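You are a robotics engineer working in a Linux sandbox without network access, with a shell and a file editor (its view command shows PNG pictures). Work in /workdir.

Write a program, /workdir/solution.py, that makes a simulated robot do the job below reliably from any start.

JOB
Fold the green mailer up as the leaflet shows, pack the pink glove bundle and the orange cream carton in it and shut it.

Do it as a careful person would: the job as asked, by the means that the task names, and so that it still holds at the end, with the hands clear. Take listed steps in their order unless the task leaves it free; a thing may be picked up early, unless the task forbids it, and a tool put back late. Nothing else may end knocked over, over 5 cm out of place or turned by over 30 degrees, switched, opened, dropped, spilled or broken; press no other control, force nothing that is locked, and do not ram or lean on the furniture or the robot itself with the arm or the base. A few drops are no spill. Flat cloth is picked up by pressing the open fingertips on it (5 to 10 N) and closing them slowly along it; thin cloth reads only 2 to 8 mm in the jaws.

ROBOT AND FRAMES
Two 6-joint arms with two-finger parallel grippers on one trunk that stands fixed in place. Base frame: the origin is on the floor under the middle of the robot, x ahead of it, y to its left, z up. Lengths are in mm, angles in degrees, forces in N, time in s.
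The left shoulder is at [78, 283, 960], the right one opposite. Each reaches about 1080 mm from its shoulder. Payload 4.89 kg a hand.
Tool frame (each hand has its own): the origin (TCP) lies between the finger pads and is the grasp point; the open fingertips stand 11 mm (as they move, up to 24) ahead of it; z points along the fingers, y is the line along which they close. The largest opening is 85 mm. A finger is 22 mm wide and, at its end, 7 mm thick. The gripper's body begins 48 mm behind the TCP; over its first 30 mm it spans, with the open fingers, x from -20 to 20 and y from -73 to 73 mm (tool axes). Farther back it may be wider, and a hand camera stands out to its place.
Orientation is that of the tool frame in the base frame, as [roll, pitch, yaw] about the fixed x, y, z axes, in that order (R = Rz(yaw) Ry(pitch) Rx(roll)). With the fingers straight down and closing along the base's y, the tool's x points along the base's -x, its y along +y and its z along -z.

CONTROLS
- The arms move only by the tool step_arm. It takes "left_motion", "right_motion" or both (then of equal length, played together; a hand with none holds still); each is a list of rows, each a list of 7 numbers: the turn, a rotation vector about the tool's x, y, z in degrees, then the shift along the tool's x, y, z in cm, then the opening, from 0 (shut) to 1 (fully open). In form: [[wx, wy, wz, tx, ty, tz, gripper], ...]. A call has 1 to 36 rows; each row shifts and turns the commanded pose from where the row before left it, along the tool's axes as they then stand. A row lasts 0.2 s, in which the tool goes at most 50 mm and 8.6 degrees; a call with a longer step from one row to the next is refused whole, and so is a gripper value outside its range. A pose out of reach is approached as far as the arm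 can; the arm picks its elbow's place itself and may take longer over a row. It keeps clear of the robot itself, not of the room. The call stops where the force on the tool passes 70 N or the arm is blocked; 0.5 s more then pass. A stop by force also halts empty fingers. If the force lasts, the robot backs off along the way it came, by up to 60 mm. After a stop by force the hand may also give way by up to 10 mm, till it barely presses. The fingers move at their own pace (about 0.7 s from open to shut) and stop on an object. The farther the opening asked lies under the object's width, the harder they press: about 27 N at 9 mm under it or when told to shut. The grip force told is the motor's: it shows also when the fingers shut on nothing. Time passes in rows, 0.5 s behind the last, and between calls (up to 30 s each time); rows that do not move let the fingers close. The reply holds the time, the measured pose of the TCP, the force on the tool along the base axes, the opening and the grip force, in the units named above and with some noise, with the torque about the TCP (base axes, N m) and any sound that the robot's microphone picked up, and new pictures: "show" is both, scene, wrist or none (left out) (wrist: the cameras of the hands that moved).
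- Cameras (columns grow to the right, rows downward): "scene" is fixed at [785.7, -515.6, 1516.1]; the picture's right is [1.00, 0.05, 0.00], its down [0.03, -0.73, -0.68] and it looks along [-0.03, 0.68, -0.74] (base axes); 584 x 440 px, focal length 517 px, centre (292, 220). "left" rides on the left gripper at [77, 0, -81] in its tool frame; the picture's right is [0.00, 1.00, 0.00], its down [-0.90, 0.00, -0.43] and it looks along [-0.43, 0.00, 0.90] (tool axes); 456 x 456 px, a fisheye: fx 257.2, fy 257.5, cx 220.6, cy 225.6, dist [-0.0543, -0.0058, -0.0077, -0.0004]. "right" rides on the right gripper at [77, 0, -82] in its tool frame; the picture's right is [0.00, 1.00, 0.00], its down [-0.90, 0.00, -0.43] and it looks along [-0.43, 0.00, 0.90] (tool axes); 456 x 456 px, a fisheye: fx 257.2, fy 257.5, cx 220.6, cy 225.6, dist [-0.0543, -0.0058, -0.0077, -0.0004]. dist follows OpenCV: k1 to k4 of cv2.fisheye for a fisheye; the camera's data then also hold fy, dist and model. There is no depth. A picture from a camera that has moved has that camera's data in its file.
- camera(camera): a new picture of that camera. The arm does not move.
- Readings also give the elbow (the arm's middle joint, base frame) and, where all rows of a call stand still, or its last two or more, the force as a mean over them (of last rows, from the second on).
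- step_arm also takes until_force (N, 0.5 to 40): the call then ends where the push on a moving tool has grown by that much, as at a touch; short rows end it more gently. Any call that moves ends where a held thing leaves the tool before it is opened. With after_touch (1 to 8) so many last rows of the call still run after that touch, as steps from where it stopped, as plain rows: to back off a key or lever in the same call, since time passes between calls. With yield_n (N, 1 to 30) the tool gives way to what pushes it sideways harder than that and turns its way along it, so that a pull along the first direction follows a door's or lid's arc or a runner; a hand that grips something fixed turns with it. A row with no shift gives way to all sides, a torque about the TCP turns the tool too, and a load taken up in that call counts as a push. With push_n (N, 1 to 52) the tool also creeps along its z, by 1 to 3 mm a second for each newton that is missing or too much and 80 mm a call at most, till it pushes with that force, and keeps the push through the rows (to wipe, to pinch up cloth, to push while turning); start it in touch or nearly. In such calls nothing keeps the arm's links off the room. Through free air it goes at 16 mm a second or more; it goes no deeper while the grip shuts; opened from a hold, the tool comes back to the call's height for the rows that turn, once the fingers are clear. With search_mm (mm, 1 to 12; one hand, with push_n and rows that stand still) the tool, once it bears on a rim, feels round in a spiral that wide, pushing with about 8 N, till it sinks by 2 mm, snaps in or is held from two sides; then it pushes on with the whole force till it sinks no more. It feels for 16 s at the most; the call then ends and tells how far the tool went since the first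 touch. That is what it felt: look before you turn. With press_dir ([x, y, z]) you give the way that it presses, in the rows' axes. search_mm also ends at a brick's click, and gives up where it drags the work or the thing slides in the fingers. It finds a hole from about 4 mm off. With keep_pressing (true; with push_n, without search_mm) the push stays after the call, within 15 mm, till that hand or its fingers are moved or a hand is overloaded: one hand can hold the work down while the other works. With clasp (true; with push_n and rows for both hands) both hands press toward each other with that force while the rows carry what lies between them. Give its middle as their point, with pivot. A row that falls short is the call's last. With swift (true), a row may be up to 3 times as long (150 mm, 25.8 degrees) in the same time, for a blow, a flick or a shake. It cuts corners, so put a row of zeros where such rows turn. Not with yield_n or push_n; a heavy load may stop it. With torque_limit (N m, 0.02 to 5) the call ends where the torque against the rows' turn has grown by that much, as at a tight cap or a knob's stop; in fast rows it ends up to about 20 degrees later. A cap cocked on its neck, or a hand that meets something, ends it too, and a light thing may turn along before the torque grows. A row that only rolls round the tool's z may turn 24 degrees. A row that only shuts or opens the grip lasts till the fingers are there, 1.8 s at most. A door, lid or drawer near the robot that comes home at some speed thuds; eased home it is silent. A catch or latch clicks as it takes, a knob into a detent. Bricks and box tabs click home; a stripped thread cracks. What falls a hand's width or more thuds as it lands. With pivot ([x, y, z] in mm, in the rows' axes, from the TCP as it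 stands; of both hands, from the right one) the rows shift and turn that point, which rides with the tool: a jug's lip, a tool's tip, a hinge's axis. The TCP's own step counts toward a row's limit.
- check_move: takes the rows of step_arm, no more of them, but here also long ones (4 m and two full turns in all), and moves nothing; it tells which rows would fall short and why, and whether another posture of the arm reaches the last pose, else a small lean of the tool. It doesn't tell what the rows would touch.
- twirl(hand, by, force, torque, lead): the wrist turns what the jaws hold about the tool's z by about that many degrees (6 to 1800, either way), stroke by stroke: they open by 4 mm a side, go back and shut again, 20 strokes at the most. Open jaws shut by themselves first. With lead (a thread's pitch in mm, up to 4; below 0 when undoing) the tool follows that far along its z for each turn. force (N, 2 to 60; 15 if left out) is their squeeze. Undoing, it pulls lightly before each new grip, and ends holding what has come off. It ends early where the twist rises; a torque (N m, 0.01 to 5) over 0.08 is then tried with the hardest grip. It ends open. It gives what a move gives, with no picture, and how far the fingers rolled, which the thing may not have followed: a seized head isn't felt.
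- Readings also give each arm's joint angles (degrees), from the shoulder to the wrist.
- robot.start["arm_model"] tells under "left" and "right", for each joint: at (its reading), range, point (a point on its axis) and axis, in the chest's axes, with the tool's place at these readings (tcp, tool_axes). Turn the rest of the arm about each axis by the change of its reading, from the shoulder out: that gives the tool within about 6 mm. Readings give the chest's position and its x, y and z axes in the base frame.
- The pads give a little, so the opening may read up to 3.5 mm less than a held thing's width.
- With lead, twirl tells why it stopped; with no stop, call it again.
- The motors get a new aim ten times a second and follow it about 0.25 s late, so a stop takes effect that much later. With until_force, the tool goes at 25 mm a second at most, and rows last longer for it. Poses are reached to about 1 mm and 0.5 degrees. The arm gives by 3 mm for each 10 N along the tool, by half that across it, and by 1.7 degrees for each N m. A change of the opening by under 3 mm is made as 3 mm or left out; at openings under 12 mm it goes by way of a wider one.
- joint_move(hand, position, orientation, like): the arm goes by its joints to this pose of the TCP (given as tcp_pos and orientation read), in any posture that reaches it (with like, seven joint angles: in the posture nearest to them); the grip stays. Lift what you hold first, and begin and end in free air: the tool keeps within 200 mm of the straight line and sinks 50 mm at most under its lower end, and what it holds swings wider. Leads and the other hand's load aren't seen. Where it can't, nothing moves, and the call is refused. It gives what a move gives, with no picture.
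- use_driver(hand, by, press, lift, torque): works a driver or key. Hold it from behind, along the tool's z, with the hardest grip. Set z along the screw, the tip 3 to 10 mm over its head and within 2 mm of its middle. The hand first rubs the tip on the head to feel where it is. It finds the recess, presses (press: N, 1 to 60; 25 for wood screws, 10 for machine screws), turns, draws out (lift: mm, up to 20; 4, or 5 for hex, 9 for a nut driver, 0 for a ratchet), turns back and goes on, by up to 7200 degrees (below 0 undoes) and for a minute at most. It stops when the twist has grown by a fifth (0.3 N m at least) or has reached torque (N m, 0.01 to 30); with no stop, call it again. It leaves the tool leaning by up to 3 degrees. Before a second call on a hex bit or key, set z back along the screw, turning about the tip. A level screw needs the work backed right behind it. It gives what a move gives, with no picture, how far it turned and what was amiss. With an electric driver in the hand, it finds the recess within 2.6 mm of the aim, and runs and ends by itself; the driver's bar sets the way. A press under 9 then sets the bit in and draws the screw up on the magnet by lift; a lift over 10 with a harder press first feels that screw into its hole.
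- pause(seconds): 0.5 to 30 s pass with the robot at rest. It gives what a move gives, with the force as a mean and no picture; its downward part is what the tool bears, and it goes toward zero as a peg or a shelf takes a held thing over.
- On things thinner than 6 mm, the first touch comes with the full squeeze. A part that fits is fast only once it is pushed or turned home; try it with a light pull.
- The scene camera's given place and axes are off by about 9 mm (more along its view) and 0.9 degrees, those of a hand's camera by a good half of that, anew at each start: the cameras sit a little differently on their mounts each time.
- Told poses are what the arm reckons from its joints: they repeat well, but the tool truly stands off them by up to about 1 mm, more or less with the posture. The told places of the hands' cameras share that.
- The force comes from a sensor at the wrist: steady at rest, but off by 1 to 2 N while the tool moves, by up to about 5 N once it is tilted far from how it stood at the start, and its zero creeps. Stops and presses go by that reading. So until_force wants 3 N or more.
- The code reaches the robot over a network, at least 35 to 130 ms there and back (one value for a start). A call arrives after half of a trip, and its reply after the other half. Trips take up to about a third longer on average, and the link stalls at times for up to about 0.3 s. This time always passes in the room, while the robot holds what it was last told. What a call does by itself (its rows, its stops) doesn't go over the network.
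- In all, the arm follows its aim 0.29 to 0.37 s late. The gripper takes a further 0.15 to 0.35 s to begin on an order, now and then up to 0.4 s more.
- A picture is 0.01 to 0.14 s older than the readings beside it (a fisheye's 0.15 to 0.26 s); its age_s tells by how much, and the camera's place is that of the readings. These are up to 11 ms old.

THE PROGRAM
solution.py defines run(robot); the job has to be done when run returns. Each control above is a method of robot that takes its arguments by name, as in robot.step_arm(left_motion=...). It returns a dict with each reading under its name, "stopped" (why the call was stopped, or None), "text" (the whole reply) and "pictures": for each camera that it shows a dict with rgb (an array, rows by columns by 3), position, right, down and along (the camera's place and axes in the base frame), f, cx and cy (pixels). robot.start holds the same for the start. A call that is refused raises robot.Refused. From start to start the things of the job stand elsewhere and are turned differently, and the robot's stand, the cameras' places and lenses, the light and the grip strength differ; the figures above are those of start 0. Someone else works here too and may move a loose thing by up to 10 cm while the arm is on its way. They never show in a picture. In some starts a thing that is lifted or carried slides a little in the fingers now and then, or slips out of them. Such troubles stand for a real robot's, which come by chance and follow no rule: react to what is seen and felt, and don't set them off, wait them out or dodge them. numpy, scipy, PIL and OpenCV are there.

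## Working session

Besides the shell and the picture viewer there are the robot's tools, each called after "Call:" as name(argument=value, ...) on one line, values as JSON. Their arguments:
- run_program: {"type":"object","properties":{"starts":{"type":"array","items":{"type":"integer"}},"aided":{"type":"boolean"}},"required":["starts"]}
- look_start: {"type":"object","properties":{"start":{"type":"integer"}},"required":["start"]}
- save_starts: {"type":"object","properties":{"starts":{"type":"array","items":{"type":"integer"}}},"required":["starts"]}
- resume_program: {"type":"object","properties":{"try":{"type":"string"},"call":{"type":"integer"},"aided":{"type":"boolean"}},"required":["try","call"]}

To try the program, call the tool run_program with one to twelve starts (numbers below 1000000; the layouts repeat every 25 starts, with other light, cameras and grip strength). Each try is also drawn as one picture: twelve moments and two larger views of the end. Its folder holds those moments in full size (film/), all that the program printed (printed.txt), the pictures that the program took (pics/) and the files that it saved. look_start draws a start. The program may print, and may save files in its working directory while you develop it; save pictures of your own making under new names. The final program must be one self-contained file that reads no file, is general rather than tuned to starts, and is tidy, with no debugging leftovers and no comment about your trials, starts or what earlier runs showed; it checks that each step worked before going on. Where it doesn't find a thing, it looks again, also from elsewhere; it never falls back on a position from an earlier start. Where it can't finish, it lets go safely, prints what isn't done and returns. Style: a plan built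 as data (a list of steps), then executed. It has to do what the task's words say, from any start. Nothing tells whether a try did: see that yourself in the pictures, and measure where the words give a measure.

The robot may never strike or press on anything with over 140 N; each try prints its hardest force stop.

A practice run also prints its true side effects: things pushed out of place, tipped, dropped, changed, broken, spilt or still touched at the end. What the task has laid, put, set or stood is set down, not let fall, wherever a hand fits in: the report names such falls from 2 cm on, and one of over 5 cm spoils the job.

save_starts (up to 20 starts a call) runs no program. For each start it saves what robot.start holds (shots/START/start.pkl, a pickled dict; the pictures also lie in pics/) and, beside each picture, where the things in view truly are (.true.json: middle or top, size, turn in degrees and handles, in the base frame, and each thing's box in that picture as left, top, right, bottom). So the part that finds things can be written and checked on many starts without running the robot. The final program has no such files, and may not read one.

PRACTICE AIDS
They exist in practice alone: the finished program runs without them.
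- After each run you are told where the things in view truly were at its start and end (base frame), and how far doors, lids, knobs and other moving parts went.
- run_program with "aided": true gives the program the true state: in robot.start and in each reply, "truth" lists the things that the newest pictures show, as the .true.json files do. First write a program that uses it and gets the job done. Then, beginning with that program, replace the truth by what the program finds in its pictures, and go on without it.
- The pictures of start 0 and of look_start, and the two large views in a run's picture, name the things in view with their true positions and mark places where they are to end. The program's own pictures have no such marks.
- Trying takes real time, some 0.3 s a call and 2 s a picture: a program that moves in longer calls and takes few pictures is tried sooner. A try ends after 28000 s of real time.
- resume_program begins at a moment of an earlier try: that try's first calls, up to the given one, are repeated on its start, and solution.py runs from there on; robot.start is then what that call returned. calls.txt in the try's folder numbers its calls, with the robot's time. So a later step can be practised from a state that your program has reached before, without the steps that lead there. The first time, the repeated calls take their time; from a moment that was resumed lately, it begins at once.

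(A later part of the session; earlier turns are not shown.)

```bash
cd /workdir && cat src/50_bench.py
```

```text
# ---------------------------------------------------------------- the workplace

LENS = np.array([77.0, 0, -81])             # a hand's camera, in the tool's frame
GAZE = np.array([-sin(15), 0, cos(15)])     # the middle of what it sees clear of the fingers
TRAY_FLOOR = 4
HANDLES = {     # the panel, the fingertips on its left half, and the hand's lean to that side
    "front wall": ("front wall", (-94, 30), 35),
    "lid": ("lid", (210, 48), 65),
    "lid corner": ("lid", (216, 45), 48),
    "tuck flap": ("tuck flap", (255, 15), 25),
}


class Bench:
    """The hands, and what is known of the mailer, the table and the cameras."""

    def __init__(self, robot):
        self.robot, self.hands = robot, Hands(robot)
        self.state = {"x": 0, "y": 0, "z": 750, "yaw": 0, **dict.fromkeys(PANELS, 0)}
        for camera in ("scene", *SIDE):
            self.state.update(dict.fromkeys(mount_spread(camera), 0))
        self.edge = None    # a frame on the table's near edge, with x into the table
        self.tray = None    # points of the tray
        self.grasps = {}    # for a hand that pinches the mailer: the panel, and the tool's pose on the flat blank
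        self.loads = {}     # for a hand that carries one of the goods: the tool's pose in that thing's frame
        self.stack = CARD   # height of the box's floor with what is packed on it
        self.drawn = False  # whether the tray has been drawn nearer; it may not go farther than that

    @property
    def mailer(self):
        return mailer_frame(self.state)

    @property
    def near_hand(self):
        return min(SIDE, key=lambda hand: np.linalg.norm(self.hands.arms[hand].base - self.mailer[:3, 3]))

    @property
    def tray_middle(self):
        return np.array([*cv2.minAreaRect(self.tray[:, :2].astype(np.float32))[0], self.state["z"] + TRAY_FLOOR])

    @property
    def tray_hand(self):
        return "right" if self.tray_middle[1] < self.state["y"] else "left"

    def rims(self):
        return np.vstack([moved(pose, PANELS[name].rim) for name, pose in panel_frames(self.state).items()])

    def in_box(self, pose):
        return (abs(moved(inverse(self.mailer), pose[:3, 3])[:2]) < (HALF_DEPTH, HALF_WIDTH)).all()

    # ------------------------------------------------------------ looking

    def views(self, *cameras):
        return [View(camera, self.robot.camera(camera=camera)["pictures"][camera]) for camera in cameras]

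    def measure(self, *folds):
        """Look where the mailer lies and how its raised walls and these creases stand. Tells how far it has moved."""
        views, before = self.views("scene", *SIDE), self.mailer
        folds += tuple(wall for wall in ("front wall", "back wall") if self.state[wall] > 20)
        strides, spread = dict.fromkeys(folds, 16), {"x": 10, "y": 10, "yaw": 4, **dict.fromkeys(folds, 15)}
        state = refined(views, climbed(views, self.state, strides), spread)
        if misfit(views, state) > 0.03:
            guesses = [self.state, *(searched(view, self.state) for view in views)]
            guess = max((climbed(views, guess, {"x": 12, "y": 12, "yaw": 6, **strides}) for guess in guesses),
                        key=lambda trial: support(views, trial))
            if misfit(views, anew := refined(views, guess, spread)) < 0.7 * misfit(views, state):
                state = anew
        self.state = state
        self.note(views, folds)
        distance, angle = gap(before, self.mailer)
        return distance + 2 * angle

    def reassess(self, creases):
        """Measure the mailer when nothing is known of these creases."""
        self.measure()
        views = self.views("scene", *SIDE)
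        trials = [{**self.state, **dict(zip(creases, angles))} for angles in product((0, 30, 60, 90), repeat=len(creases))]
        self.state = max(trials, key=lambda trial: support(views, trial))
        self.measure(*creases)

    def sighted(self, good, view):
        """The pose of one of the goods, in the box, on the tray or on the table, and how well the view bears it out."""
        pose, share = good.found(view, self.state, self.state["z"] + self.stack)
        if pose is None or self.in_box(pose):
            return pose, share
        drawn = good.silhouette(view, self.state, pose)
        around = (cv2.dilate(drawn.astype(np.uint8), np.ones((15, 15), np.uint8)) > 0) & ~drawn
        on_tray = view.blue[around].sum() > 0.3 * around.sum()
        return good.found(view, self.state, self.state["z"] + TRAY_FLOOR * on_tray)

    def lookouts(self, hand, point):
        """Poses within reach, and not cramped, from which a hand's camera sees this point."""
        base, s = self.hands.arms[hand].base, SIDE[hand]
        for aside, lean, roll, distance in ((0, 20, 180, 330), (0, 35, 90, 290), (50, 50, 0, 270),
                                            (0, 0, 180, 330), (90, 40, 0, 270), (90, 20, 90, 300)):
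            axes = pointing(bearing(point - base) - s * aside, lean, s * roll)
            pose = frame(axes, point - axes @ (LENS + distance * GAZE))
            wrist = backed(pose, 240)[:3, 3] - base
            if wrist[0] > 100 and np.hypot(*wrist[:2]) > 260 and self.reaches(hand, [pose]):
                yield pose

    # ------------------------------------------------------------ going places

    def travel(self, hand, goal, height=0, opening=None, **options):
        self.hands.travel(hand, goal, self.state["z"] + height, opening, **options)

    def arrive(self, hand, goal, height, opening, *folds):
        """Travel to goal(), a pose near the loose mailer, and follow if it is no longer where it was."""
        for _ in range(4):
            self.travel(hand, goal(), height, opening)
            if self.measure(*folds) < 12:
                return
        raise Failed("the mailer does not lie still")

    def reaches(self, hand, path):
        route = self.hands.route(hand, path[0])
        return route is not None and self.hands.can(hand, route + path[1:])

    def from_side(self, hand, lean, roll=90, slant=0):
        """Tool axes of a hand that reaches in from its own side of the mailer, with the camera toward the front.

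        With a slant, it comes from nearer the front.
        """
        s = SIDE[hand]
        return pointing(self.state["yaw"] - s * (90 - slant), lean, s * roll)

    def watch(self, hand, distance=170):
        """Take a hand out to its own side, from where its camera sees the mailer."""
        place = self.mailer[:3, 3] + (-10, SIDE[hand] * distance, distance)
        self.travel(hand, frame(pointing(-90 * SIDE[hand], 50), place), 150, WIDE)

    def park(self, hand):
        self.travel(hand, frame(pointing(180, 0), self.hands.arms[hand].base + (380, 0, 40)), 250, WIDE)

    def lift_off(self, hand, height=100):
        self.hands.go(hand, [raised(self.hands.aim[hand], height)], pace=30, rest=1)

    # ------------------------------------------------------------ handling the card

    def against(self, panel, point, axes, folds=None, opening=0, toward=None):
        """The tool pose whose fingertips touch the outside of a panel, with the creases at these angles.

        With `toward`, only the finger that lies that way (in the mailer's frame) touches it.
        """
        pose = panel_frames({**self.state, **(folds or {})})[panel]
        spot, normal = moved(pose, (*point, 0)), -pose[:3, 2]
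        if toward is None:
            return tips_on(spot, normal, axes, opening)
        aside = axes[:, 1] * np.sign(axes[:, 1] @ self.mailer[:3, :3] @ toward) * (opening + FINGER[1]) / 2
        bulk = abs(normal @ axes[:, :2]) @ (FINGER[0], FINGER[1] / 2)
        return tips_at(spot + bulk * normal - aside, axes, opening)

    def hold_down(self, hand, point, attitude, force, opening=0, *folds):
        """Press on this point of the mailer, and keep pressing. The attitude is as for from_side."""
        def touching(height):
            return raised(tips_on(moved(self.mailer, point), Z, self.from_side(hand, *attitude), opening), height)

        self.arrive(hand, lambda: touching(40), 120, opening, *folds)
        self.hands.go(hand, [touching(20), touching(3)], pace=10)
        free = self.hands.force(hand)
        self.hands.press(hand, force, rest=6, keep_pressing=True)
        say(self, "holding", hand, (self.hands.pose(hand) - touching(0))[:3, 3])
        if (self.hands.force(hand) - free)[2] < force / 2 or abs(self.hands.pose(hand) - touching(0))[2, 3] > 5:
            raise Failed("the mailer is not held down")

    def hold_rim(self, hand):
        """Lay two fingertips on top of a side wall, which leaves the way free for the lid."""
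        self.hold_down(hand, (-8, SIDE[hand] * 83.5, WALL + CARD), (75, 0), 20, 60)

    def pinch(self, hand, handle, approach=True):
        """Take a panel by one of its free edges."""
        hands, s = self.hands, SIDE[hand]
        panel, (x, y), lean = HANDLES[handle]
        along = -PANELS[panel].outward * cos(lean) - s * Y * sin(lean)
        across = PANELS[panel].outward * sin(lean) - s * Y * cos(lean)
        grasp = tips_at(np.array([x, s * y, CARD / 2]), np.transpose([across, np.cross(along, across), along]))
        self.grasps[hand] = panel, grasp
        if approach:
            self.arrive(hand, lambda: backed(self.carrying(hand), 110), 110, 50)
            hands.go(hand, [backed(self.carrying(hand), 90)])
        hands.go(hand, [self.carrying(hand)], pace=20)
        hands.grip(hand, 0)
        say(self, "pinched", hand)
        self.check_pinch(hand)

    def check_pinch(self, hand):
        if not 1 < self.hands.width(hand) < 6:
            raise Failed(f"the {self.grasps[hand][0]} is not between the fingers")

    def carrying(self, hand, changes=None):
        """The pose of a pinching hand, were the mailer's state changed so."""
        panel, grasp = self.grasps[hand]
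        return panel_frames({**self.state, **(changes or {})})[panel] @ grasp

    def bend(self, hand, folds, **options):
        """Lead the pinched panel so that the creases come to these angles."""
        changes = {crease: angle - self.state[crease] for crease, angle in folds.items()}
        shares = steps(0, 1, 5 / max(1, *map(abs, changes.values())))
        path = [self.carrying(hand, {c: self.state[c] + share * changes[c] for c in folds}) for share in shares]
        self.hands.go(hand, path, **options)
        self.state.update(folds)
        self.check_pinch(hand)

    def hold_upright(self, hand, handle):
        """Have this hand hold the front wall, or the lid with the back wall, just short of square."""
        panel = HANDLES[handle][0]
        if self.grasps.get(hand, [None])[0] != panel:
            self.free_hands()
            self.pinch(hand, handle)
            self.bend(hand, {"back wall" if panel == "lid" else panel: 87})
            self.measure()

    def let_go(self, hand):
        self.hands.grip(hand, 40)
        self.hands.go(hand, [backed(self.hands.aim[hand], 100)], pace=25)
        del self.grasps[hand]

    def free_hands(self):
        for hand in list(self.grasps):
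            self.let_go(hand)
            self.watch(hand)
```

```bash
cd /workdir && cat src/60_steps.py
```

```text
# ---------------------------------------------------------------- folding

def survey(bench):
    """Find the blank, true up all three cameras on its outline, and find the table's edge and the tray."""
    whole = {"x": 40, "y": 40, "z": 40, "yaw": 5}
    for camera in ("scene", *SIDE):
        views = bench.views(camera)
        state = refined(views, searched(views[0], bench.state), whole)
        if misfit(views, state) < 0.1:
            break
    else:
        raise Failed("the flat mailer is not in sight")
    views = []
    for hand in SIDE:
        for pose in islice(bench.lookouts(hand, moved(mailer_frame(state), 30 * X)), 3):
            bench.travel(hand, pose, 130, WIDE)
            views += bench.views(hand)
        bench.park(hand)
    views += bench.views("scene")
    state = climbed(views[:-1], state, {"x": 12, "y": 12, "z": 12, "yaw": 2})
    state = climbed(views[-1:], state, {"scene pitch": 0.6, "scene pan": 0.6})
    for camera in ("scene", *SIDE):
        whole.update(mount_spread(camera))
    state = refined(views, state, whole, (12, 8, 5, 3, 2))
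    if max(view.misfit(state) for view in views) > 0.03:
        raise Failed("the pictures do not agree on a flat blank")
    bench.state = state
    bench.note(views, ())
    bench.edge = table_edge(views, state)
    bench.tray = tray_points(views, state)


def lifting_point(hand, lie):
    """Where this hand gets under the front wall of a blank that lies so to the table's edge."""
    return np.array([-108, np.clip(SIDE[hand] * 35 + 2 * bearing(lie[:, 0]), -45, 45), 0])


def slide_to_edge(bench, hand):
    """Slide the blank under two fingertips till its front wall stands out over the edge, facing the other arm."""
    hands = bench.hands
    tray = moved(inverse(bench.edge), bench.tray)[:, 1]
    along = max(0, tray.max() + 270) if tray.mean() < 0 else min(0, tray.min() - 270)
    spot = bench.edge @ shift(along * Y)
    lie = turn(Z, np.clip(bearing(-moved(inverse(spot), hands.arms[OTHER[hand]].base)), -55, 55))
    goal = spot @ shift(-(moved(lie, lifting_point(OTHER[hand], lie))[0] + 38) * X) @ lie
    tips = tips_at(np.array([10, 0, CARD]), pointing(180, 0), WIDE)
    for _ in range(5):
        bench.arrive(hand, lambda: raised(bench.mailer @ tips, 110), 150, WIDE)
        off = bench.edge[:3, :3].T @ (bench.mailer - goal)[:3, 3]
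        if abs(off[0]) < 12 and abs(off[1]) < 30 and gap(goal, bench.mailer)[1] < 12:
            return
        hands.go(hand, [raised(bench.mailer @ tips, 30), raised(bench.mailer @ tips, 4)], pace=25)
        hands.press(hand, 14, rest=6)
        hands.press(hand, 14, [goal @ inverse(bench.mailer) @ hands.aim[hand]], pace=8, swing=3)
        bench.lift_off(hand, 40)
        bench.state.update(x=goal[0, 3], y=goal[1, 3], yaw=bearing(goal[:, 0]))
    raise Failed("the blank does not slide to the table's edge")


def raise_front_wall(bench):
    """Push the front wall up from below and well past upright, since the crease springs back."""
    hands, holder = bench.hands, bench.near_hand
    hand = OTHER[holder]
    s, start = SIDE[hand], bench.state["front wall"] - 8
    if start < 20:
        slide_to_edge(bench, holder)
    bench.hold_down(holder, (15, -s * 35, CARD), (30, 90, s * bench.state["yaw"]), 30)
    lie = inverse(bench.edge) @ bench.mailer
    point = lifting_point(hand, lie)
    if start < 20 and moved(lie, point)[0] > -20:
        raise Failed("the front wall does not stand out over the table's edge")
    way = wrapped(bearing(moved(bench.mailer, point) - hands.arms[hand].base) - bench.state["yaw"])
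    axes = pointing(bench.state["yaw"] + np.clip(2 * way, -35, 35), 40, -90 * s)

    def pushing(angle):
        return bench.against("front wall", point[:2], axes, {"front wall": angle})

    under = raised(pushing(start + 8), -32)
    bench.travel(hand, shift(-38 * bench.mailer[:3, 0]) @ under, 100, 0)
    hands.go(hand, [under, *map(pushing, steps(start, 134, 8))], pace=9, rest=2)
    say(bench, "front", hand)
    bench.robot.pause(seconds=30)
    hands.go(hand, [*map(pushing, steps(134, 60, 12))], pace=14)
    hands.go(hand, [raised(backed(hands.aim[hand], 60), 70)])
    bench.lift_off(holder)
    bench.watch(holder)
    bench.measure("front wall")
    if bench.state["front wall"] < 65:
        raise Failed("the front wall does not stand")


def work_spot(bench):
    """A place for the mailer, square to the robot and clear of the tray, that both hands reach well."""
    def reach(spot):
        return max(np.linalg.norm((spot - arm.base)[:2]) for arm in bench.hands.arms.values())

    rims = moved(inverse(bench.mailer), bench.rims())
    for inset in range(160, 111, -8):
        spots = [moved(bench.edge, (inset, along, 0)) for along in range(-300, 301, 10)]
        spots = [spot for spot in spots if clearance(rims + spot, bench.tray) > 35]
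        if not spots:
            raise Failed("there is no room to work")
        if min(map(reach, spots)) < 830:
            break
    return shift(min(spots, key=reach))


def slide_to_work_spot(bench):
    """Take the mailer by its front wall and slide it over the table."""
    hand = OTHER[bench.near_hand]
    bench.pinch(hand, "front wall")
    goal, held = work_spot(bench), inverse(bench.mailer) @ bench.carrying(hand)
    bench.park(OTHER[hand])
    path = [raised(pose @ held, 3) for pose in subdivided([[bench.mailer, goal]], 20, 5)[0]]
    bench.hands.go(hand, path + [goal @ held], pace=20)
    bench.state.update(x=goal[0, 3], y=goal[1, 3], yaw=0)
    bench.watch(OTHER[hand])
    bench.check_pinch(hand)
    if bench.measure() > 25:
        raise Failed("the mailer did not follow the hand")


def slip_under(bench, hand, point, axes, roll, opening=0):
    """Tip the pinched mailer sideways, lay the free fingertips under its raised side and let it down on them."""
    hands, holder, s = bench.hands, OTHER[hand], SIDE[hand]
    under = tips_on(moved(bench.mailer, (*point, 8)), Z, axes, opening)
    bench.travel(hand, shift(s * 45 * bench.mailer[:3, 1]) @ under, 130, opening)
    level = hands.aim[holder]
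    far_end = moved(bench.mailer, (0, -s * (218 if bench.state[f"{holder} outer wall"] < 45 else 90), 0))
    tipping = [turn(bench.mailer[:3, 0], s * angle, far_end) @ level for angle in steps(0, roll, 2)]
    hands.go(holder, tipping)
    say(bench, "tipped", holder, look=hand)
    hands.go(hand, [under], pace=15)
    hands.go(holder, [*tipping[::-1], level])


def prop_up_lid(bench, hand):
    """Push the lid up from below while the floor is held, and take hold of it."""
    hands, holder, s = bench.hands, OTHER[hand], SIDE[hand]
    if holder not in bench.grasps:
        bench.free_hands()
        bench.pinch(holder, "front wall")
        bench.measure()
    axes = bench.from_side(hand, 66, 0)

    def pushing(angle, opening=50):
        return bench.against("lid", (186, s * 110), axes, {"back wall": angle}, opening, X)

    slip_under(bench, hand, (157, s * 110), axes, 11, 50)   # one finger under the wing, one in the gap before it
    bench.let_go(holder)
    bench.hold_down(holder, (-12, 0, CARD), (24, 120, 30), 25, 0, "back wall")
    hands.go(hand, [*map(pushing, steps(10, 88, 5))], pace=15)
    hands.go(hand, [pushing(88, 16)], 16, pace=6, rest=2)
    say(bench, "back 90", hand, look=hand)
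    bench.state["back wall"] = 90
    bench.pinch(hand, "lid", approach=False)
    bench.lift_off(holder)
    bench.watch(holder)


def raise_back_wall(bench, hand):
    """Take the lid and bend the back wall well over with it, so that it springs back to about upright."""
    if bench.state["back wall"] < 30:
        prop_up_lid(bench, hand)
    else:
        bench.pinch(hand, "lid")
    bench.bend(hand, {"back wall": 137}, rest=1)
    say(bench, "back 137", hand, look=OTHER[hand])
    bench.robot.pause(seconds=30)
    bench.bend(hand, {"back wall": 87})
    bench.measure()
    if bench.state["back wall"] < 75:
        raise Failed("the back wall does not stand")


def fold_in(bench, hand, flap, handle):
    """Push an ear or a wing round and well past square, while the other hand holds what it hangs on."""
    hands, s, name = bench.hands, SIDE[hand], f"{hand} {flap}"
    bench.hold_upright(OTHER[hand], handle)
    point = ({"front ear": -84, "back ear": 84, "lid wing": 182}[flap], PANELS[name].crease[1] + s * 36)

    def pushing(angle):
        axes = bench.from_side(hand, 57, slant=np.interp(angle, (0, 70), (0, 28)) * (point[0] > 0))
        return bench.against(name, point, axes, {name: angle})

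    bench.travel(hand, shift(s * 60 * bench.mailer[:3, 1]) @ pushing(-15), 150, 0)
    hands.go(hand, [pushing(-15), *map(pushing, steps(-15, 160, 10))], pace=12, rest=2)
    say(bench, f"{name} pushed", hand, look=hand)
    bench.robot.pause(seconds=10)
    hands.go(hand, [*map(pushing, steps(160, 70, 15)), backed(pushing(70), 100)], pace=20)
    bench.watch(hand)
    bench.state[name] = 90
    bench.measure(name)
    if bench.state[name] < 70:
        raise Failed(f"the {name} does not stay in")


def roll_side(bench, hand):
    """Raise a side wall from below, push its inner half over the ears and press its tabs into the floor."""
    hands, s = bench.hands, SIDE[hand]
    outer, top, inner = (f"{hand} {part}" for part in SIDE_PARTS)
    bench.hold_upright(OTHER[hand], "lid")
    for lean in (0, 10, 20, 30):    # a far hand has to lean in from the front
        tilt = spin(bench.mailer[:3, 1], -lean)
        upright = tilt @ bench.from_side(hand, 0)
        if bench.reaches(hand, [frame(upright, moved(bench.mailer, (0, -s * 20, 130)))]):
            break

    def raising(angle):
        axes = bench.from_side(hand, np.interp(angle, (10, 65), (55, 0)))
        axes = spin(bench.mailer[:3, 1], np.interp(angle, (30, 65), (0, -lean))) @ axes
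        end = (np.interp(angle, (45, 65), (-32, -15)), s * 218.6, 0)
        rim = moved(panel_frames({**bench.state, outer: angle})[inner], end)
        return tips_at(rim + axes @ (0, s * FINGER[1], 19), axes)

    def rolling(angle):
        folds = {outer: 91, top: angle / 2, inner: angle / 2}
        return bench.against(inner, (-15, s * 198), upright, folds, WIDE, -s * Y)

    astride = tips_at(moved(bench.mailer, (-15, s * 85, 38)), upright, WIDE)
    outward, start = shift(s * 35 * bench.mailer[:3, 1]), max(10, bench.state[outer] - 5)
    if bench.state[top] + bench.state[inner] < 40:
        if start > 10:
            bench.travel(hand, outward @ raising(start), 150, 0)
        else:
            slip_under(bench, hand, (-32, s * 198), bench.from_side(hand, 55), 9)
        hands.go(hand, [*map(raising, steps(start, 65, 5))], pace=14, rest=1)
        hands.grip(hand, WIDE)
        hands.go(hand, [*map(rolling, steps(-10, 100, 10))], pace=8)
    else:
        bench.travel(hand, outward @ raised(astride, 70), 150, WIDE)
    hands.go(hand, [astride], pace=8, rest=1)
    hands.grip(hand, 0)
    say(bench, "squeeze", hand, look=hand)
    snug = hands.width(hand) + 0.6
    if not 7 < snug < 14:
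        raise Failed(f"the {hand} wall is not doubled over between the fingers")
    hands.grip(hand, 16)
    leaning = tips_at(moved(bench.mailer, (34, s * 85, 30)), pointing(bench.state["yaw"], 43, 180))
    hands.go(hand, [leaning], pace=8, rest=1)
    hands.grip(hand, snug)
    hands.heard = ""
    hands.press(hand, 35, rest=8)     # the palm bears on the wall's top, the jaws guide it
    say(bench, "pressed", hand, look=hand)
    hands.grip(hand, 30)
    bench.lift_off(hand)
    if "click" not in hands.heard:
        raise Failed(f"the tabs of the {hand} wall did not click home")
    bench.state.update({outer: 90, top: 90, inner: 90, "front wall": 87, f"{hand} front ear": 90, f"{hand} back ear": 90})
    bench.watch(hand)
    bench.measure()


def fold_flap(bench):
    """Crease the tuck flap, and lean the lid back so that a hand fits into the box."""
    hand = bench.near_hand
    bench.free_hands()
    bench.measure("lid")
    bench.hold_rim(OTHER[hand])
    bench.pinch(hand, "tuck flap")
    bench.bend(hand, {"back wall": 85, "lid": -45, "tuck flap": 100}, rest=4)
    say(bench, "flap", hand, look=("scene", hand))
    bench.bend(hand, {"back wall": 89, "lid": -21, "tuck flap": 55})
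    bench.free_hands()
    bench.lift_off(OTHER[hand])
    bench.watch(OTHER[hand])
    bench.measure("lid", "tuck flap")
    if bench.state["tuck flap"] < 30 or bench.state["lid"] > -10:
        raise Failed("the flap is not creased or the lid does not lean back")


def shut_lid(bench):
    """Take the lid's front fold between the open jaws, steer the flap in behind the front wall and press it home."""
    hands, hand, opening = bench.hands, bench.near_hand, 38
    bench.measure("lid", "tuck flap")
    if bench.state["lid"] > 10:
        fold_flap(bench)
    bench.hold_rim(OTHER[hand])
    start = bench.state["lid"]

    def axes(lean):
        return pointing(bench.state["yaw"], lean, -90 * SIDE[hand])

    def cradling(lid):
        folds = {"back wall": 90, "lid": lid, "tuck flap": np.interp(lid - start, (0, 32), (bench.state["tuck flap"], 112))}
        return bench.against("tuck flap", (261, 0), axes(max(0, lid - 34)), folds, opening, -X)

    def pressing(lid):
        lean = np.interp(lid, (68, 88), (34, 0))
        return bench.against("lid", (197, 0), axes(lean), {"back wall": 90, "lid": lid}, opening, X)

    bench.travel(hand, raised(cradling(start), 30), 250, opening)
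    hands.go(hand, [*map(cradling, steps(start - 3, 68, 3)), *map(pressing, steps(68, 88, 2))], pace=8, rest=1)
    say(bench, "lid 88", hand, look=OTHER[hand])
    hands.press(hand, 10, rest=6)
    say(bench, "pressed", hand, look=OTHER[hand])
    home = abs(hands.pose(hand) - pressing(91))[2, 3] < 5
    bench.lift_off(hand)
    bench.state.update({"back wall": 90, "lid": 90, "tuck flap": 90})
    bench.watch(hand)
    bench.measure("lid")
    bench.lift_off(OTHER[hand])
    bench.watch(OTHER[hand])
    bench.robot.pause(seconds=5)
    bench.measure("lid")
    if not home or bench.state["lid"] < 78:
        raise Failed("the lid does not stay shut")
```

```bash
cd /workdir && cat src/70_packing.py src/80_plan.py && cat dev/aid.py && cat dev/build.sh dev/snap.py dev/lg.sh dev/sum.sh dev/sweep.sh
```

```text
# ---------------------------------------------------------------- packing

CARRY = WALL + 18       # height of a carried thing's underside
DRAW = 42               # how far a thing that lies out of reach is drawn nearer
GRASPS = (              # the hand's lean, its offset toward the thing's near end, and its slant toward the arm
    (0, 0, 0), (15, 0, 0), (30, 0, 0), (38, 10, 0), (38, 22, 0), (38, 22, 4), (38, 25, 8))


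def find(bench, good):
    """Look for a thing with all cameras, and if need be from above the tray and from above the box."""
    behind = moved(bench.mailer, 150 * X)
    for hand, point in ((None, None), (bench.tray_hand, bench.tray_middle), (bench.near_hand, behind)):
        if hand and (lookout := next(bench.lookouts(hand, point + 80 * Z), None)) is not None:
            bench.park(OTHER[hand])
            bench.travel(hand, lookout, 260, WIDE)
        sightings = [bench.sighted(good, view) for view in bench.views("scene", *SIDE)]
        for pose, share in sorted(sightings, key=lambda sighting: -sighting[1]):
            if share > 0.4 and (inverse(bench.edge) @ pose)[0, 3] > 0:
                return pose
    raise Failed(f"the {good.name} is not in sight")


def grasp_on(bench, hand, good, pose):
    """The most upright grasp across a thing that the hand reaches."""
    way = pose[:3, 3] - bench.hands.arms[hand].base
    pose = pose if way @ pose[:3, 0] > 0 else pose @ turn(Z, 180)
    for lean, offset, slant in GRASPS:
        slant *= np.sign(way @ pose[:3, 1])
        axes = spin(X, slant) @ pointing(slant, lean, 180)
        grasp = pose @ tips_on(np.array([-offset, 0, 3 if lean else 6]), Z, axes, good.width + 12)
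        if bench.reaches(hand, [shift(8 * unit(way)) @ raised(grasp, 45), grasp]):
            return grasp
    return None


def side_of(bench, pose):
    return "left" if (inverse(bench.mailer) @ pose)[1, 3] > 0 else "right"


def nudge(bench, hand, point, axes, change):
    """Press the fingertips on what lies at this point and slide it by this change of pose."""
    hands, tips = bench.hands, tips_on(point, Z, axes)
    bench.travel(hand, raised(tips, 30), CARRY + 30, 0)
    hands.go(hand, [raised(tips, 2)], pace=5, until_force=6)
    hands.press(hand, 9, rest=6)
    say(bench, "nudging", hand, (hands.pose(hand) - tips)[:3, 3], look=hand)
    hands.press(hand, 9, [change @ hands.aim[hand]], pace=5, swing=3)
    say(bench, "nudged", hand, (hands.pose(hand) - tips)[:3, 3], look=hand)
    bench.lift_off(hand, CARRY)


def draw_nearer(bench, hand, good, pose):
    """Slide a far thing toward the hand's arm; with its tray, if it lies on that. Gives its new pose."""
    on_tray = pose[2, 3] > bench.state["z"]
    if on_tray and bench.drawn:
        raise Failed(f"the {good.name} lies out of reach")
    middle = bench.tray_middle if on_tray else moved(pose, good.height * Z)
    way = bearing(middle - bench.hands.arms[hand].base)
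    change = shift(-DRAW * heading(way))
    nudge(bench, hand, middle - (38 if on_tray else 8) * heading(way), pointing(way, 30, 180), change)
    if on_tray:
        bench.drawn, bench.tray = True, moved(change, bench.tray)
    return change @ pose


def pick(bench, hand, good, pose):
    """Look closely, take the thing gently by its sides and lift it."""
    hands = bench.hands
    for _ in range(6):
        grasp = grasp_on(bench, hand, good, pose)
        if grasp is None:
            pose = draw_nearer(bench, hand, good, pose)
            continue
        crossing = side_of(bench, hands.aim[hand]) != side_of(bench, pose)
        bench.travel(hand, raised(grasp, 45), 260 if crossing else 120, good.width + 24)
        seen, share = bench.sighted(good, *bench.views(hand))
        say(bench, f"close look {share:.2f}", hand, share and seen[:3, 3], (inverse(pose) @ grasp)[:3, 2] * 100, look=hand)
        if share < 0.6:
            pose = find(bench, good)
            continue
        settled, pose = np.linalg.norm((seen - pose)[:3, 3]) < 8, seen
        if settled and (grasp := grasp_on(bench, hand, good, pose)) is not None:
            break
    else:
        raise Failed(f"the {good.name} keeps eluding the hand")
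    bench.travel(hand, raised(grasp, 30))
    if hands.go(hand, [grasp], pace=6, until_force=8):
        raise Failed(f"the fingers do not get down beside the {good.name}")
    for squeeze in (2, 5):
        hands.grip(hand, good.width - squeeze)
        if hands.holds(hand):
            break
    say(bench, "gripped", hand, hands.reply[f"{hand}_grasp_force"])
    bench.loads[hand] = inverse(pose) @ grasp
    hands.go(hand, [raised(grasp, 40)], pace=15, laden=True)
    if not hands.holds(hand):
        raise Failed(f"the {good.name} is not in the hand")


def lower(bench, hand, goal):
    """Lower what the hand holds till it bears. Tells whether that is at its goal."""
    hands = bench.hands
    hands.go(hand, [raised(goal, 25)], pace=5, until_force=6, laden=True)
    hands.go(hand, [raised(goal, -3)], pace=3, until_force=5, laden=True)
    say(bench, "down", hand, hands.pose(hand)[2, 3] - goal[2, 3], look=hand)
    return hands.pose(hand)[2, 3] - goal[2, 3] < 18


def release(bench, hand, spread):
    bench.hands.grip(hand, min(WIDE, bench.hands.width(hand) + spread))
    bench.loads.pop(hand, None)


def lay_nearer(bench, hand):
    """Lay what the hand holds on a free place between the tray and the box."""
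    taken, held = np.vstack([bench.tray, bench.rims()]), bench.loads[hand]
    ends = moved(inverse(bench.edge), [bench.tray_middle, bench.mailer[:3, 3]])[:, 1]
    spots = [bench.edge @ shift((inset, along, 0)) for inset in (70, 100, 130) for along in np.linspace(*ends, 25)]
    for spot in sorted(spots, key=lambda spot: -min(100, clearance(spot[:3, 3], taken)))[:12]:
        for goal in (spot @ held, spot @ turn(Z, 180) @ held):
            if goal[:3, 2] @ spot[:3, 0] > -0.01 and bench.reaches(hand, [raised(goal, 45), goal]):
                bench.travel(hand, raised(goal, 45), pace=25, laden=True)
                lower(bench, hand, goal)
                release(bench, hand, 20)
                bench.lift_off(hand, CARRY)
                return
    raise Failed("there is no free place to lay a thing down")


def way_in(bench, hand, held, side):
    """Tool poses that bring a held thing from this side round the lid's wing and into the box, if within reach."""
    s = SIDE[side]
    places = [(40, s * 205, CARRY), (-58, s * 118, CARRY), (-58, s * 30, CARRY), (-8, 0, CARRY), (0, 0, bench.stack)]
    for yaw in (-90 * SIDE[hand], 90 * SIDE[hand]):
        *path, beyond = (bench.mailer @ frame(spin(Z, yaw), place) @ held for place in [*places, (10, 0, CARRY)])
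        if held[2, 2] < -0.999 and bench.reaches(hand, [*path, beyond]):
            return path
    return None


def leave_box(bench, hand):
    axes = bench.hands.aim[hand][:3, :3]
    bench.hands.go(hand, [frame(axes, moved(bench.mailer, (x, 0, CARRY + 30))) for x in (-8, -80)], pace=15)
    bench.watch(hand)


def put_in(bench, hand, side):
    """Carry what the hand holds into the box and set it down there. Tells whether that could be done."""
    if (path := way_in(bench, hand, bench.loads[hand], side)) is None:
        return False
    bench.hands.travel(hand, path[0], path[0][2, 3], pace=25, laden=True)
    bench.measure("lid")
    if (path := way_in(bench, hand, bench.loads[hand], side)) is None:
        return False
    bench.hands.go(hand, path[:-1], pace=25, laden=True)
    if not lower(bench, hand, path[-1]):
        bench.hands.go(hand, path[-2::-1], pace=25, laden=True)
        return False
    release(bench, hand, 6)
    bench.lift_off(hand, 30)
    leave_box(bench, hand)
    return True


def fetch(bench, good, pose):
    """Bring a thing into the box, or else nearer to it: it fits in only under an upright hand."""
    hand = side = side_of(bench, pose)
    for packer in (OTHER[side], side):
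        grasp = grasp_on(bench, packer, good, pose)
        if grasp is not None and way_in(bench, packer, inverse(pose) @ grasp, side):
            hand = packer
    bench.watch(OTHER[hand], 170 if hand == side else 360)
    pick(bench, hand, good, pose)
    if not put_in(bench, hand, side):
        lay_nearer(bench, hand)


def pack(bench, good):
    """Lay a thing lengthwise in the middle of the box, where the lid's flap and wings pass it."""
    for _ in range(6):
        bench.measure("lid")
        pose = find(bench, good)
        lie = inverse(bench.mailer) @ pose
        say(bench, "found", "right", lie[:3, 3], round(bearing(lie[:, 0])))
        if not bench.in_box(pose):
            fetch(bench, good, pose)
        elif (abs(moved(lie, good.points)[:, :2]) > (45, 70)).any():
            hand, middle = bench.near_hand, frame(spin(Z, np.sign(lie[1, 0]) * 90), lie[2, 3] * Z)
            axes = bench.from_side(hand, 0)
            bench.travel(hand, frame(axes, moved(bench.mailer, (-80, 0, CARRY + 30))), 150, 12)
            nudge(bench, hand, moved(pose, good.height * Z), axes, bench.mailer @ middle @ inverse(pose))
            leave_box(bench, hand)
        else:
            bench.stack += good.height
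            return
    raise Failed(f"the {good.name} does not lie in the box")


# ---------------------------------------------------------------- the plan

def folding_in(side, flap, handle):
    return f"fold in the {side} {flap}", fold_in, (side, flap, handle), [f"{side} {flap}"]


def rolling_over(side):
    return f"roll the {side} side over", roll_side, (side,), [f"{side} {part}" for part in SIDE_PARTS]


PLAN = [    # what is to be done, the function and its arguments, and the creases that it folds
    ("find the mailer and the tray", survey, (), []),
    ("raise the front wall", raise_front_wall, (), ["front wall"]),
    ("slide the mailer to where both hands reach it", slide_to_work_spot, (), []),
    ("raise the back wall", raise_back_wall, ("left",), ["back wall"]),
    folding_in("right", "back ear", "lid"),
    folding_in("left", "front ear", "front wall"),
    folding_in("right", "front ear", "front wall"),
    folding_in("left", "back ear", "lid"),
    rolling_over("left"),
    rolling_over("right"),
    folding_in("right", "lid wing", "lid"),
    folding_in("left", "lid wing", "lid corner"),
    ("crease the tuck flap", fold_flap, (), ["lid", "tuck flap"]),
    (f"pack the {GLOVES.name}", pack, (GLOVES,), []),
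    (f"pack the {CARTON.name}", pack, (CARTON,), []),
    ("shut the lid", shut_lid, (), ["lid", "tuck flap"]),
]
TRIES = 4


def recover(bench, creases):
    """Set down or let go of what is held, take the hands clear and look anew how the mailer stands."""
    hands, trouble = bench.hands, (Failed, bench.robot.Refused)
    for hand in sorted(SIDE, key=lambda hand: hand in bench.grasps or hand in hands.sunk):
        with suppress(*trouble):
            if hand in bench.loads and hands.holds(hand):
                height = (hands.aim[hand] @ inverse(bench.loads[hand]))[2, 3] - bench.state["z"]
                lower(bench, hand, raised(hands.aim[hand], -height))
        with suppress(*trouble):
            release(bench, hand, 20 if hands.holds(hand) else 0)
            if hands.aim[hand][2, 3] < bench.state["z"] + 240:
                hands.go(hand, [raised(backed(hands.aim[hand], 70), 30)], pace=20)
    bench.grasps.clear()
    bench.loads.clear()
    for hand in SIDE:
        with suppress(*trouble):
            bench.park(hand)
            if bench.tray is not None:
                bench.watch(hand)
    if bench.tray is not None:
        bench.reassess(creases)


def run(robot):
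    bench = Bench(robot)
    for number, (words, action, arguments, creases) in enumerate(PLAN):
        for _ in range(TRIES):
            try:
                action(bench, *arguments)
                break
            except (Failed, robot.Refused) as trouble:
                print(f"Could not {words}: {trouble}")
                recover(bench, creases)
        else:
            print("Not done:", "; ".join(step[0] for step in PLAN[number:]))
            return
    print("The mailer is folded, packed and shut.")
# ---- development overlay
import pickle, traceback
np.set_printoptions(precision=1, suppress=True, linewidth=200)
def log(*a):
    with open('log.txt', 'a') as f: print(*a, file=f)
def short(n): return ''.join(w[0] for w in n.split())
class Spy:
    def __init__(s, robot, n=0):
        s.r, s.start, s.Refused, s.n, s.seen, s.t = robot, robot.start, robot.Refused, n, {}, 0
    def __getattr__(s, name):
        def call(**k):
            if name != 'camera': s.seen = {}
            r = getattr(s.r, name)(**k); s.n += 1; s.t = r.get('t', s.t)
            if name == 'camera': s.seen.update({t['name']: t for t in r.get('truth') or []})
            for l in r['text'].split('\n'):
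                if any(w in l for w in ('sound', 'heard', 'click', 'thud')): log(f'   [{s.n}] ', l[:150])
            if r.get('stopped'): log(f'   [{s.n}] stopped', r['stopped'][:110])
            return r
        return call
def truth_line(bench):
    seen = bench.robot.seen; m = seen.get('green mailer')
    if not seen: return ''
    G = ''.join(f" {n[0]}({t['centre'][0]:.0f},{t['centre'][1]:.0f},{t['centre'][2]:.0f} y{wrapped(t['yaw'] + 90, 180):.0f} t{t.get('tilt')})" for n, t in seen.items() if n[:4] in ('pink', 'oran') and bench.state['tuck flap'])
    return G + ' TRUE ' + (f"{m['centre'][0]:.0f},{m['centre'][1]:.0f},{m['centre'][2]:.0f} y{wrapped(m['yaw'] + 90):.0f} t{m['tilt']} " if m else '') + ' '.join(f"{short(n[13:])}={t['now']:.0f}" for n, t in sorted(seen.items()) if 'now' in t and n.startswith('green') and abs(t['now']) > 1.6 and not (bench.state['left wall top'] and bench.state['right wall top'] and len(n.split()) == 5 and 'wing' not in n and abs(t['now'] - 90) < 7))
def say(bench, tag, hand, *more, look=None):
    h = bench.hands; R = bench.mailer[:3, :3].T
    if look: bench.views(*([look] if isinstance(look, str) else look))
    log(f"[{bench.robot.n}] {tag} {hand[0]} p{(inverse(bench.mailer) @ h.pose(hand))[:3, 3]} e{R @ (h.pose(hand) - h.aim[hand])[:3, 3]} F{R @ h.force(hand)} w{h.width(hand)} oF{R @ h.force(OTHER[hand])}", *more, truth_line(bench) if look else '')
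def note(bench, views, folds):
    s = bench.state
    log(f"[{bench.robot.n}] seen {s['x']:.1f},{s['y']:.1f},{s['z']:.1f} y{s['yaw']:.1f}", *[f'{short(n)}={s[n]:.1f}' for n in dict.fromkeys(folds)], 'misfit', *[f'{v.misfit(s):.3f}' for v in views], truth_line(bench))
    with open('fits.pkl', 'ab') as f: pickle.dump((bench.robot.n, [(v.camera, v.told) for v in views], dict(s)), f)
Bench.note = note
def snapshot(bench):
    d = {k: v for k, v in vars(bench).items() if k not in ('robot', 'hands')}
    d['hands'] = {k: v for k, v in vars(bench.hands).items() if k not in ('robot', 'arms', 'reply', 'heard')}
    d['start'] = {k: bench.robot.start[k] for k in ('arm_model', 'chest axes', 'chest position')}
    with open('snaps.pkl', 'ab') as f: pickle.dump((bench.robot.n, d), f)
SNAP, FIRST, LAST = None, 0, 99
import builtins
def print(*a, **k):
    if 'file' not in k: log('>>', *a)
    builtins.print(*a, **k)
plain_run, PlainBench = run, Bench
def run(robot):
    global PLAN, Bench
    robot = Spy(robot)
    if SNAP:
        import base64
        robot.n, d = pickle.loads(base64.b64decode(SNAP)); robot.start = {**robot.start, **d.pop('start')}
        def Bench(robot):
            bench = PlainBench(robot); vars(bench.hands).update(d.pop('hands')); vars(bench).update(d); return bench
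    def logged(i, words, action):
        def step(bench, *args):
            try: action(bench, *args)
            except Exception as e:
                log(f'XX [{robot.n}]', '<'.join(f'{f.name}:{f.lineno}' for f in traceback.extract_tb(e.__traceback__)[:0:-1]), *[(inverse(bench.mailer) @ bench.hands.pose(h))[:3, 3] for h in SIDE]); raise
            snapshot(bench)
            log(f'== [{robot.n}] t={robot.t:.0f} #{i}', words)
            if action is survey: log('edge', round(bearing(bench.edge[:, 0])), 'n.p %.0f' % (bench.edge[:3, 3] @ bench.edge[:3, 0]), 'tray', bench.tray_middle, np.array(cv2.minAreaRect(bench.tray[:, :2].astype(np.float32))[1]))
        return step
    PLAN = [(w, logged(i, w, a), *rest) for i, (w, a, *rest) in enumerate(PLAN)][FIRST:LAST]
    try: plain_run(robot)
    except Exception: log(traceback.format_exc()[-900:])
#!/bin/bash
# usage: build.sh [overlay...]  -> solution.py (src/* + overlays)
cd /workdir; cat src/*.py > dev/core.py; cat src/*.py "$@" > solution.py; python3 -m py_compile solution.py
import sys,pickle,base64; sys.path.insert(0,'/workdir/dev')
from fits import records
R=records(sys.argv[1]+'/snaps.pkl'); r=[x for x in R if x[0]==int(sys.argv[2])][-1]
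open('/workdir/tmp/snap.py','w').write('SNAP=%r\n'%base64.b64encode(pickle.dumps(r)))
#!/bin/bash
# compact log: lg.sh FILE
sed 's/  */ /g; s/\[ /[/g; s/ \]/]/g; s/TRUE [0-9,-]* /T /' "$1" | cut -c1-230
#!/bin/bash
# sum.sh DIR... : failures and unexpected hits only
for d in "$@"; do echo "--- $d: $(grep '^==' $d/log.txt | tail -1)"; sed -E 's/ (left|right):(knuckle|palm)~(left|right) (outer wall|inner wall|wall top)//g; s/ [a-z]*:knuckle~(front wall|left lid wing|right lid wing)//' $d/log.txt | awk '/^==/{n=substr($4,2)+1} /HIT .|^XX|^>> C|Error|thud|stopped/ && !/touch|as much as was asked/{print "  #" n+0, $0}' | sed 's/  */ /g' | cut -c1-170 | head -${N:-7}; done
#!/bin/bash
# sweep.sh N... : stand-in runs of the present solution.py
cd /workdir; cp solution.py tmp/sweep_sol.py; printf '%s\n' "$@" | xargs -P2 -I{} python3 dev/sim.py {} tmp/sweep_sol.py >/dev/null
```

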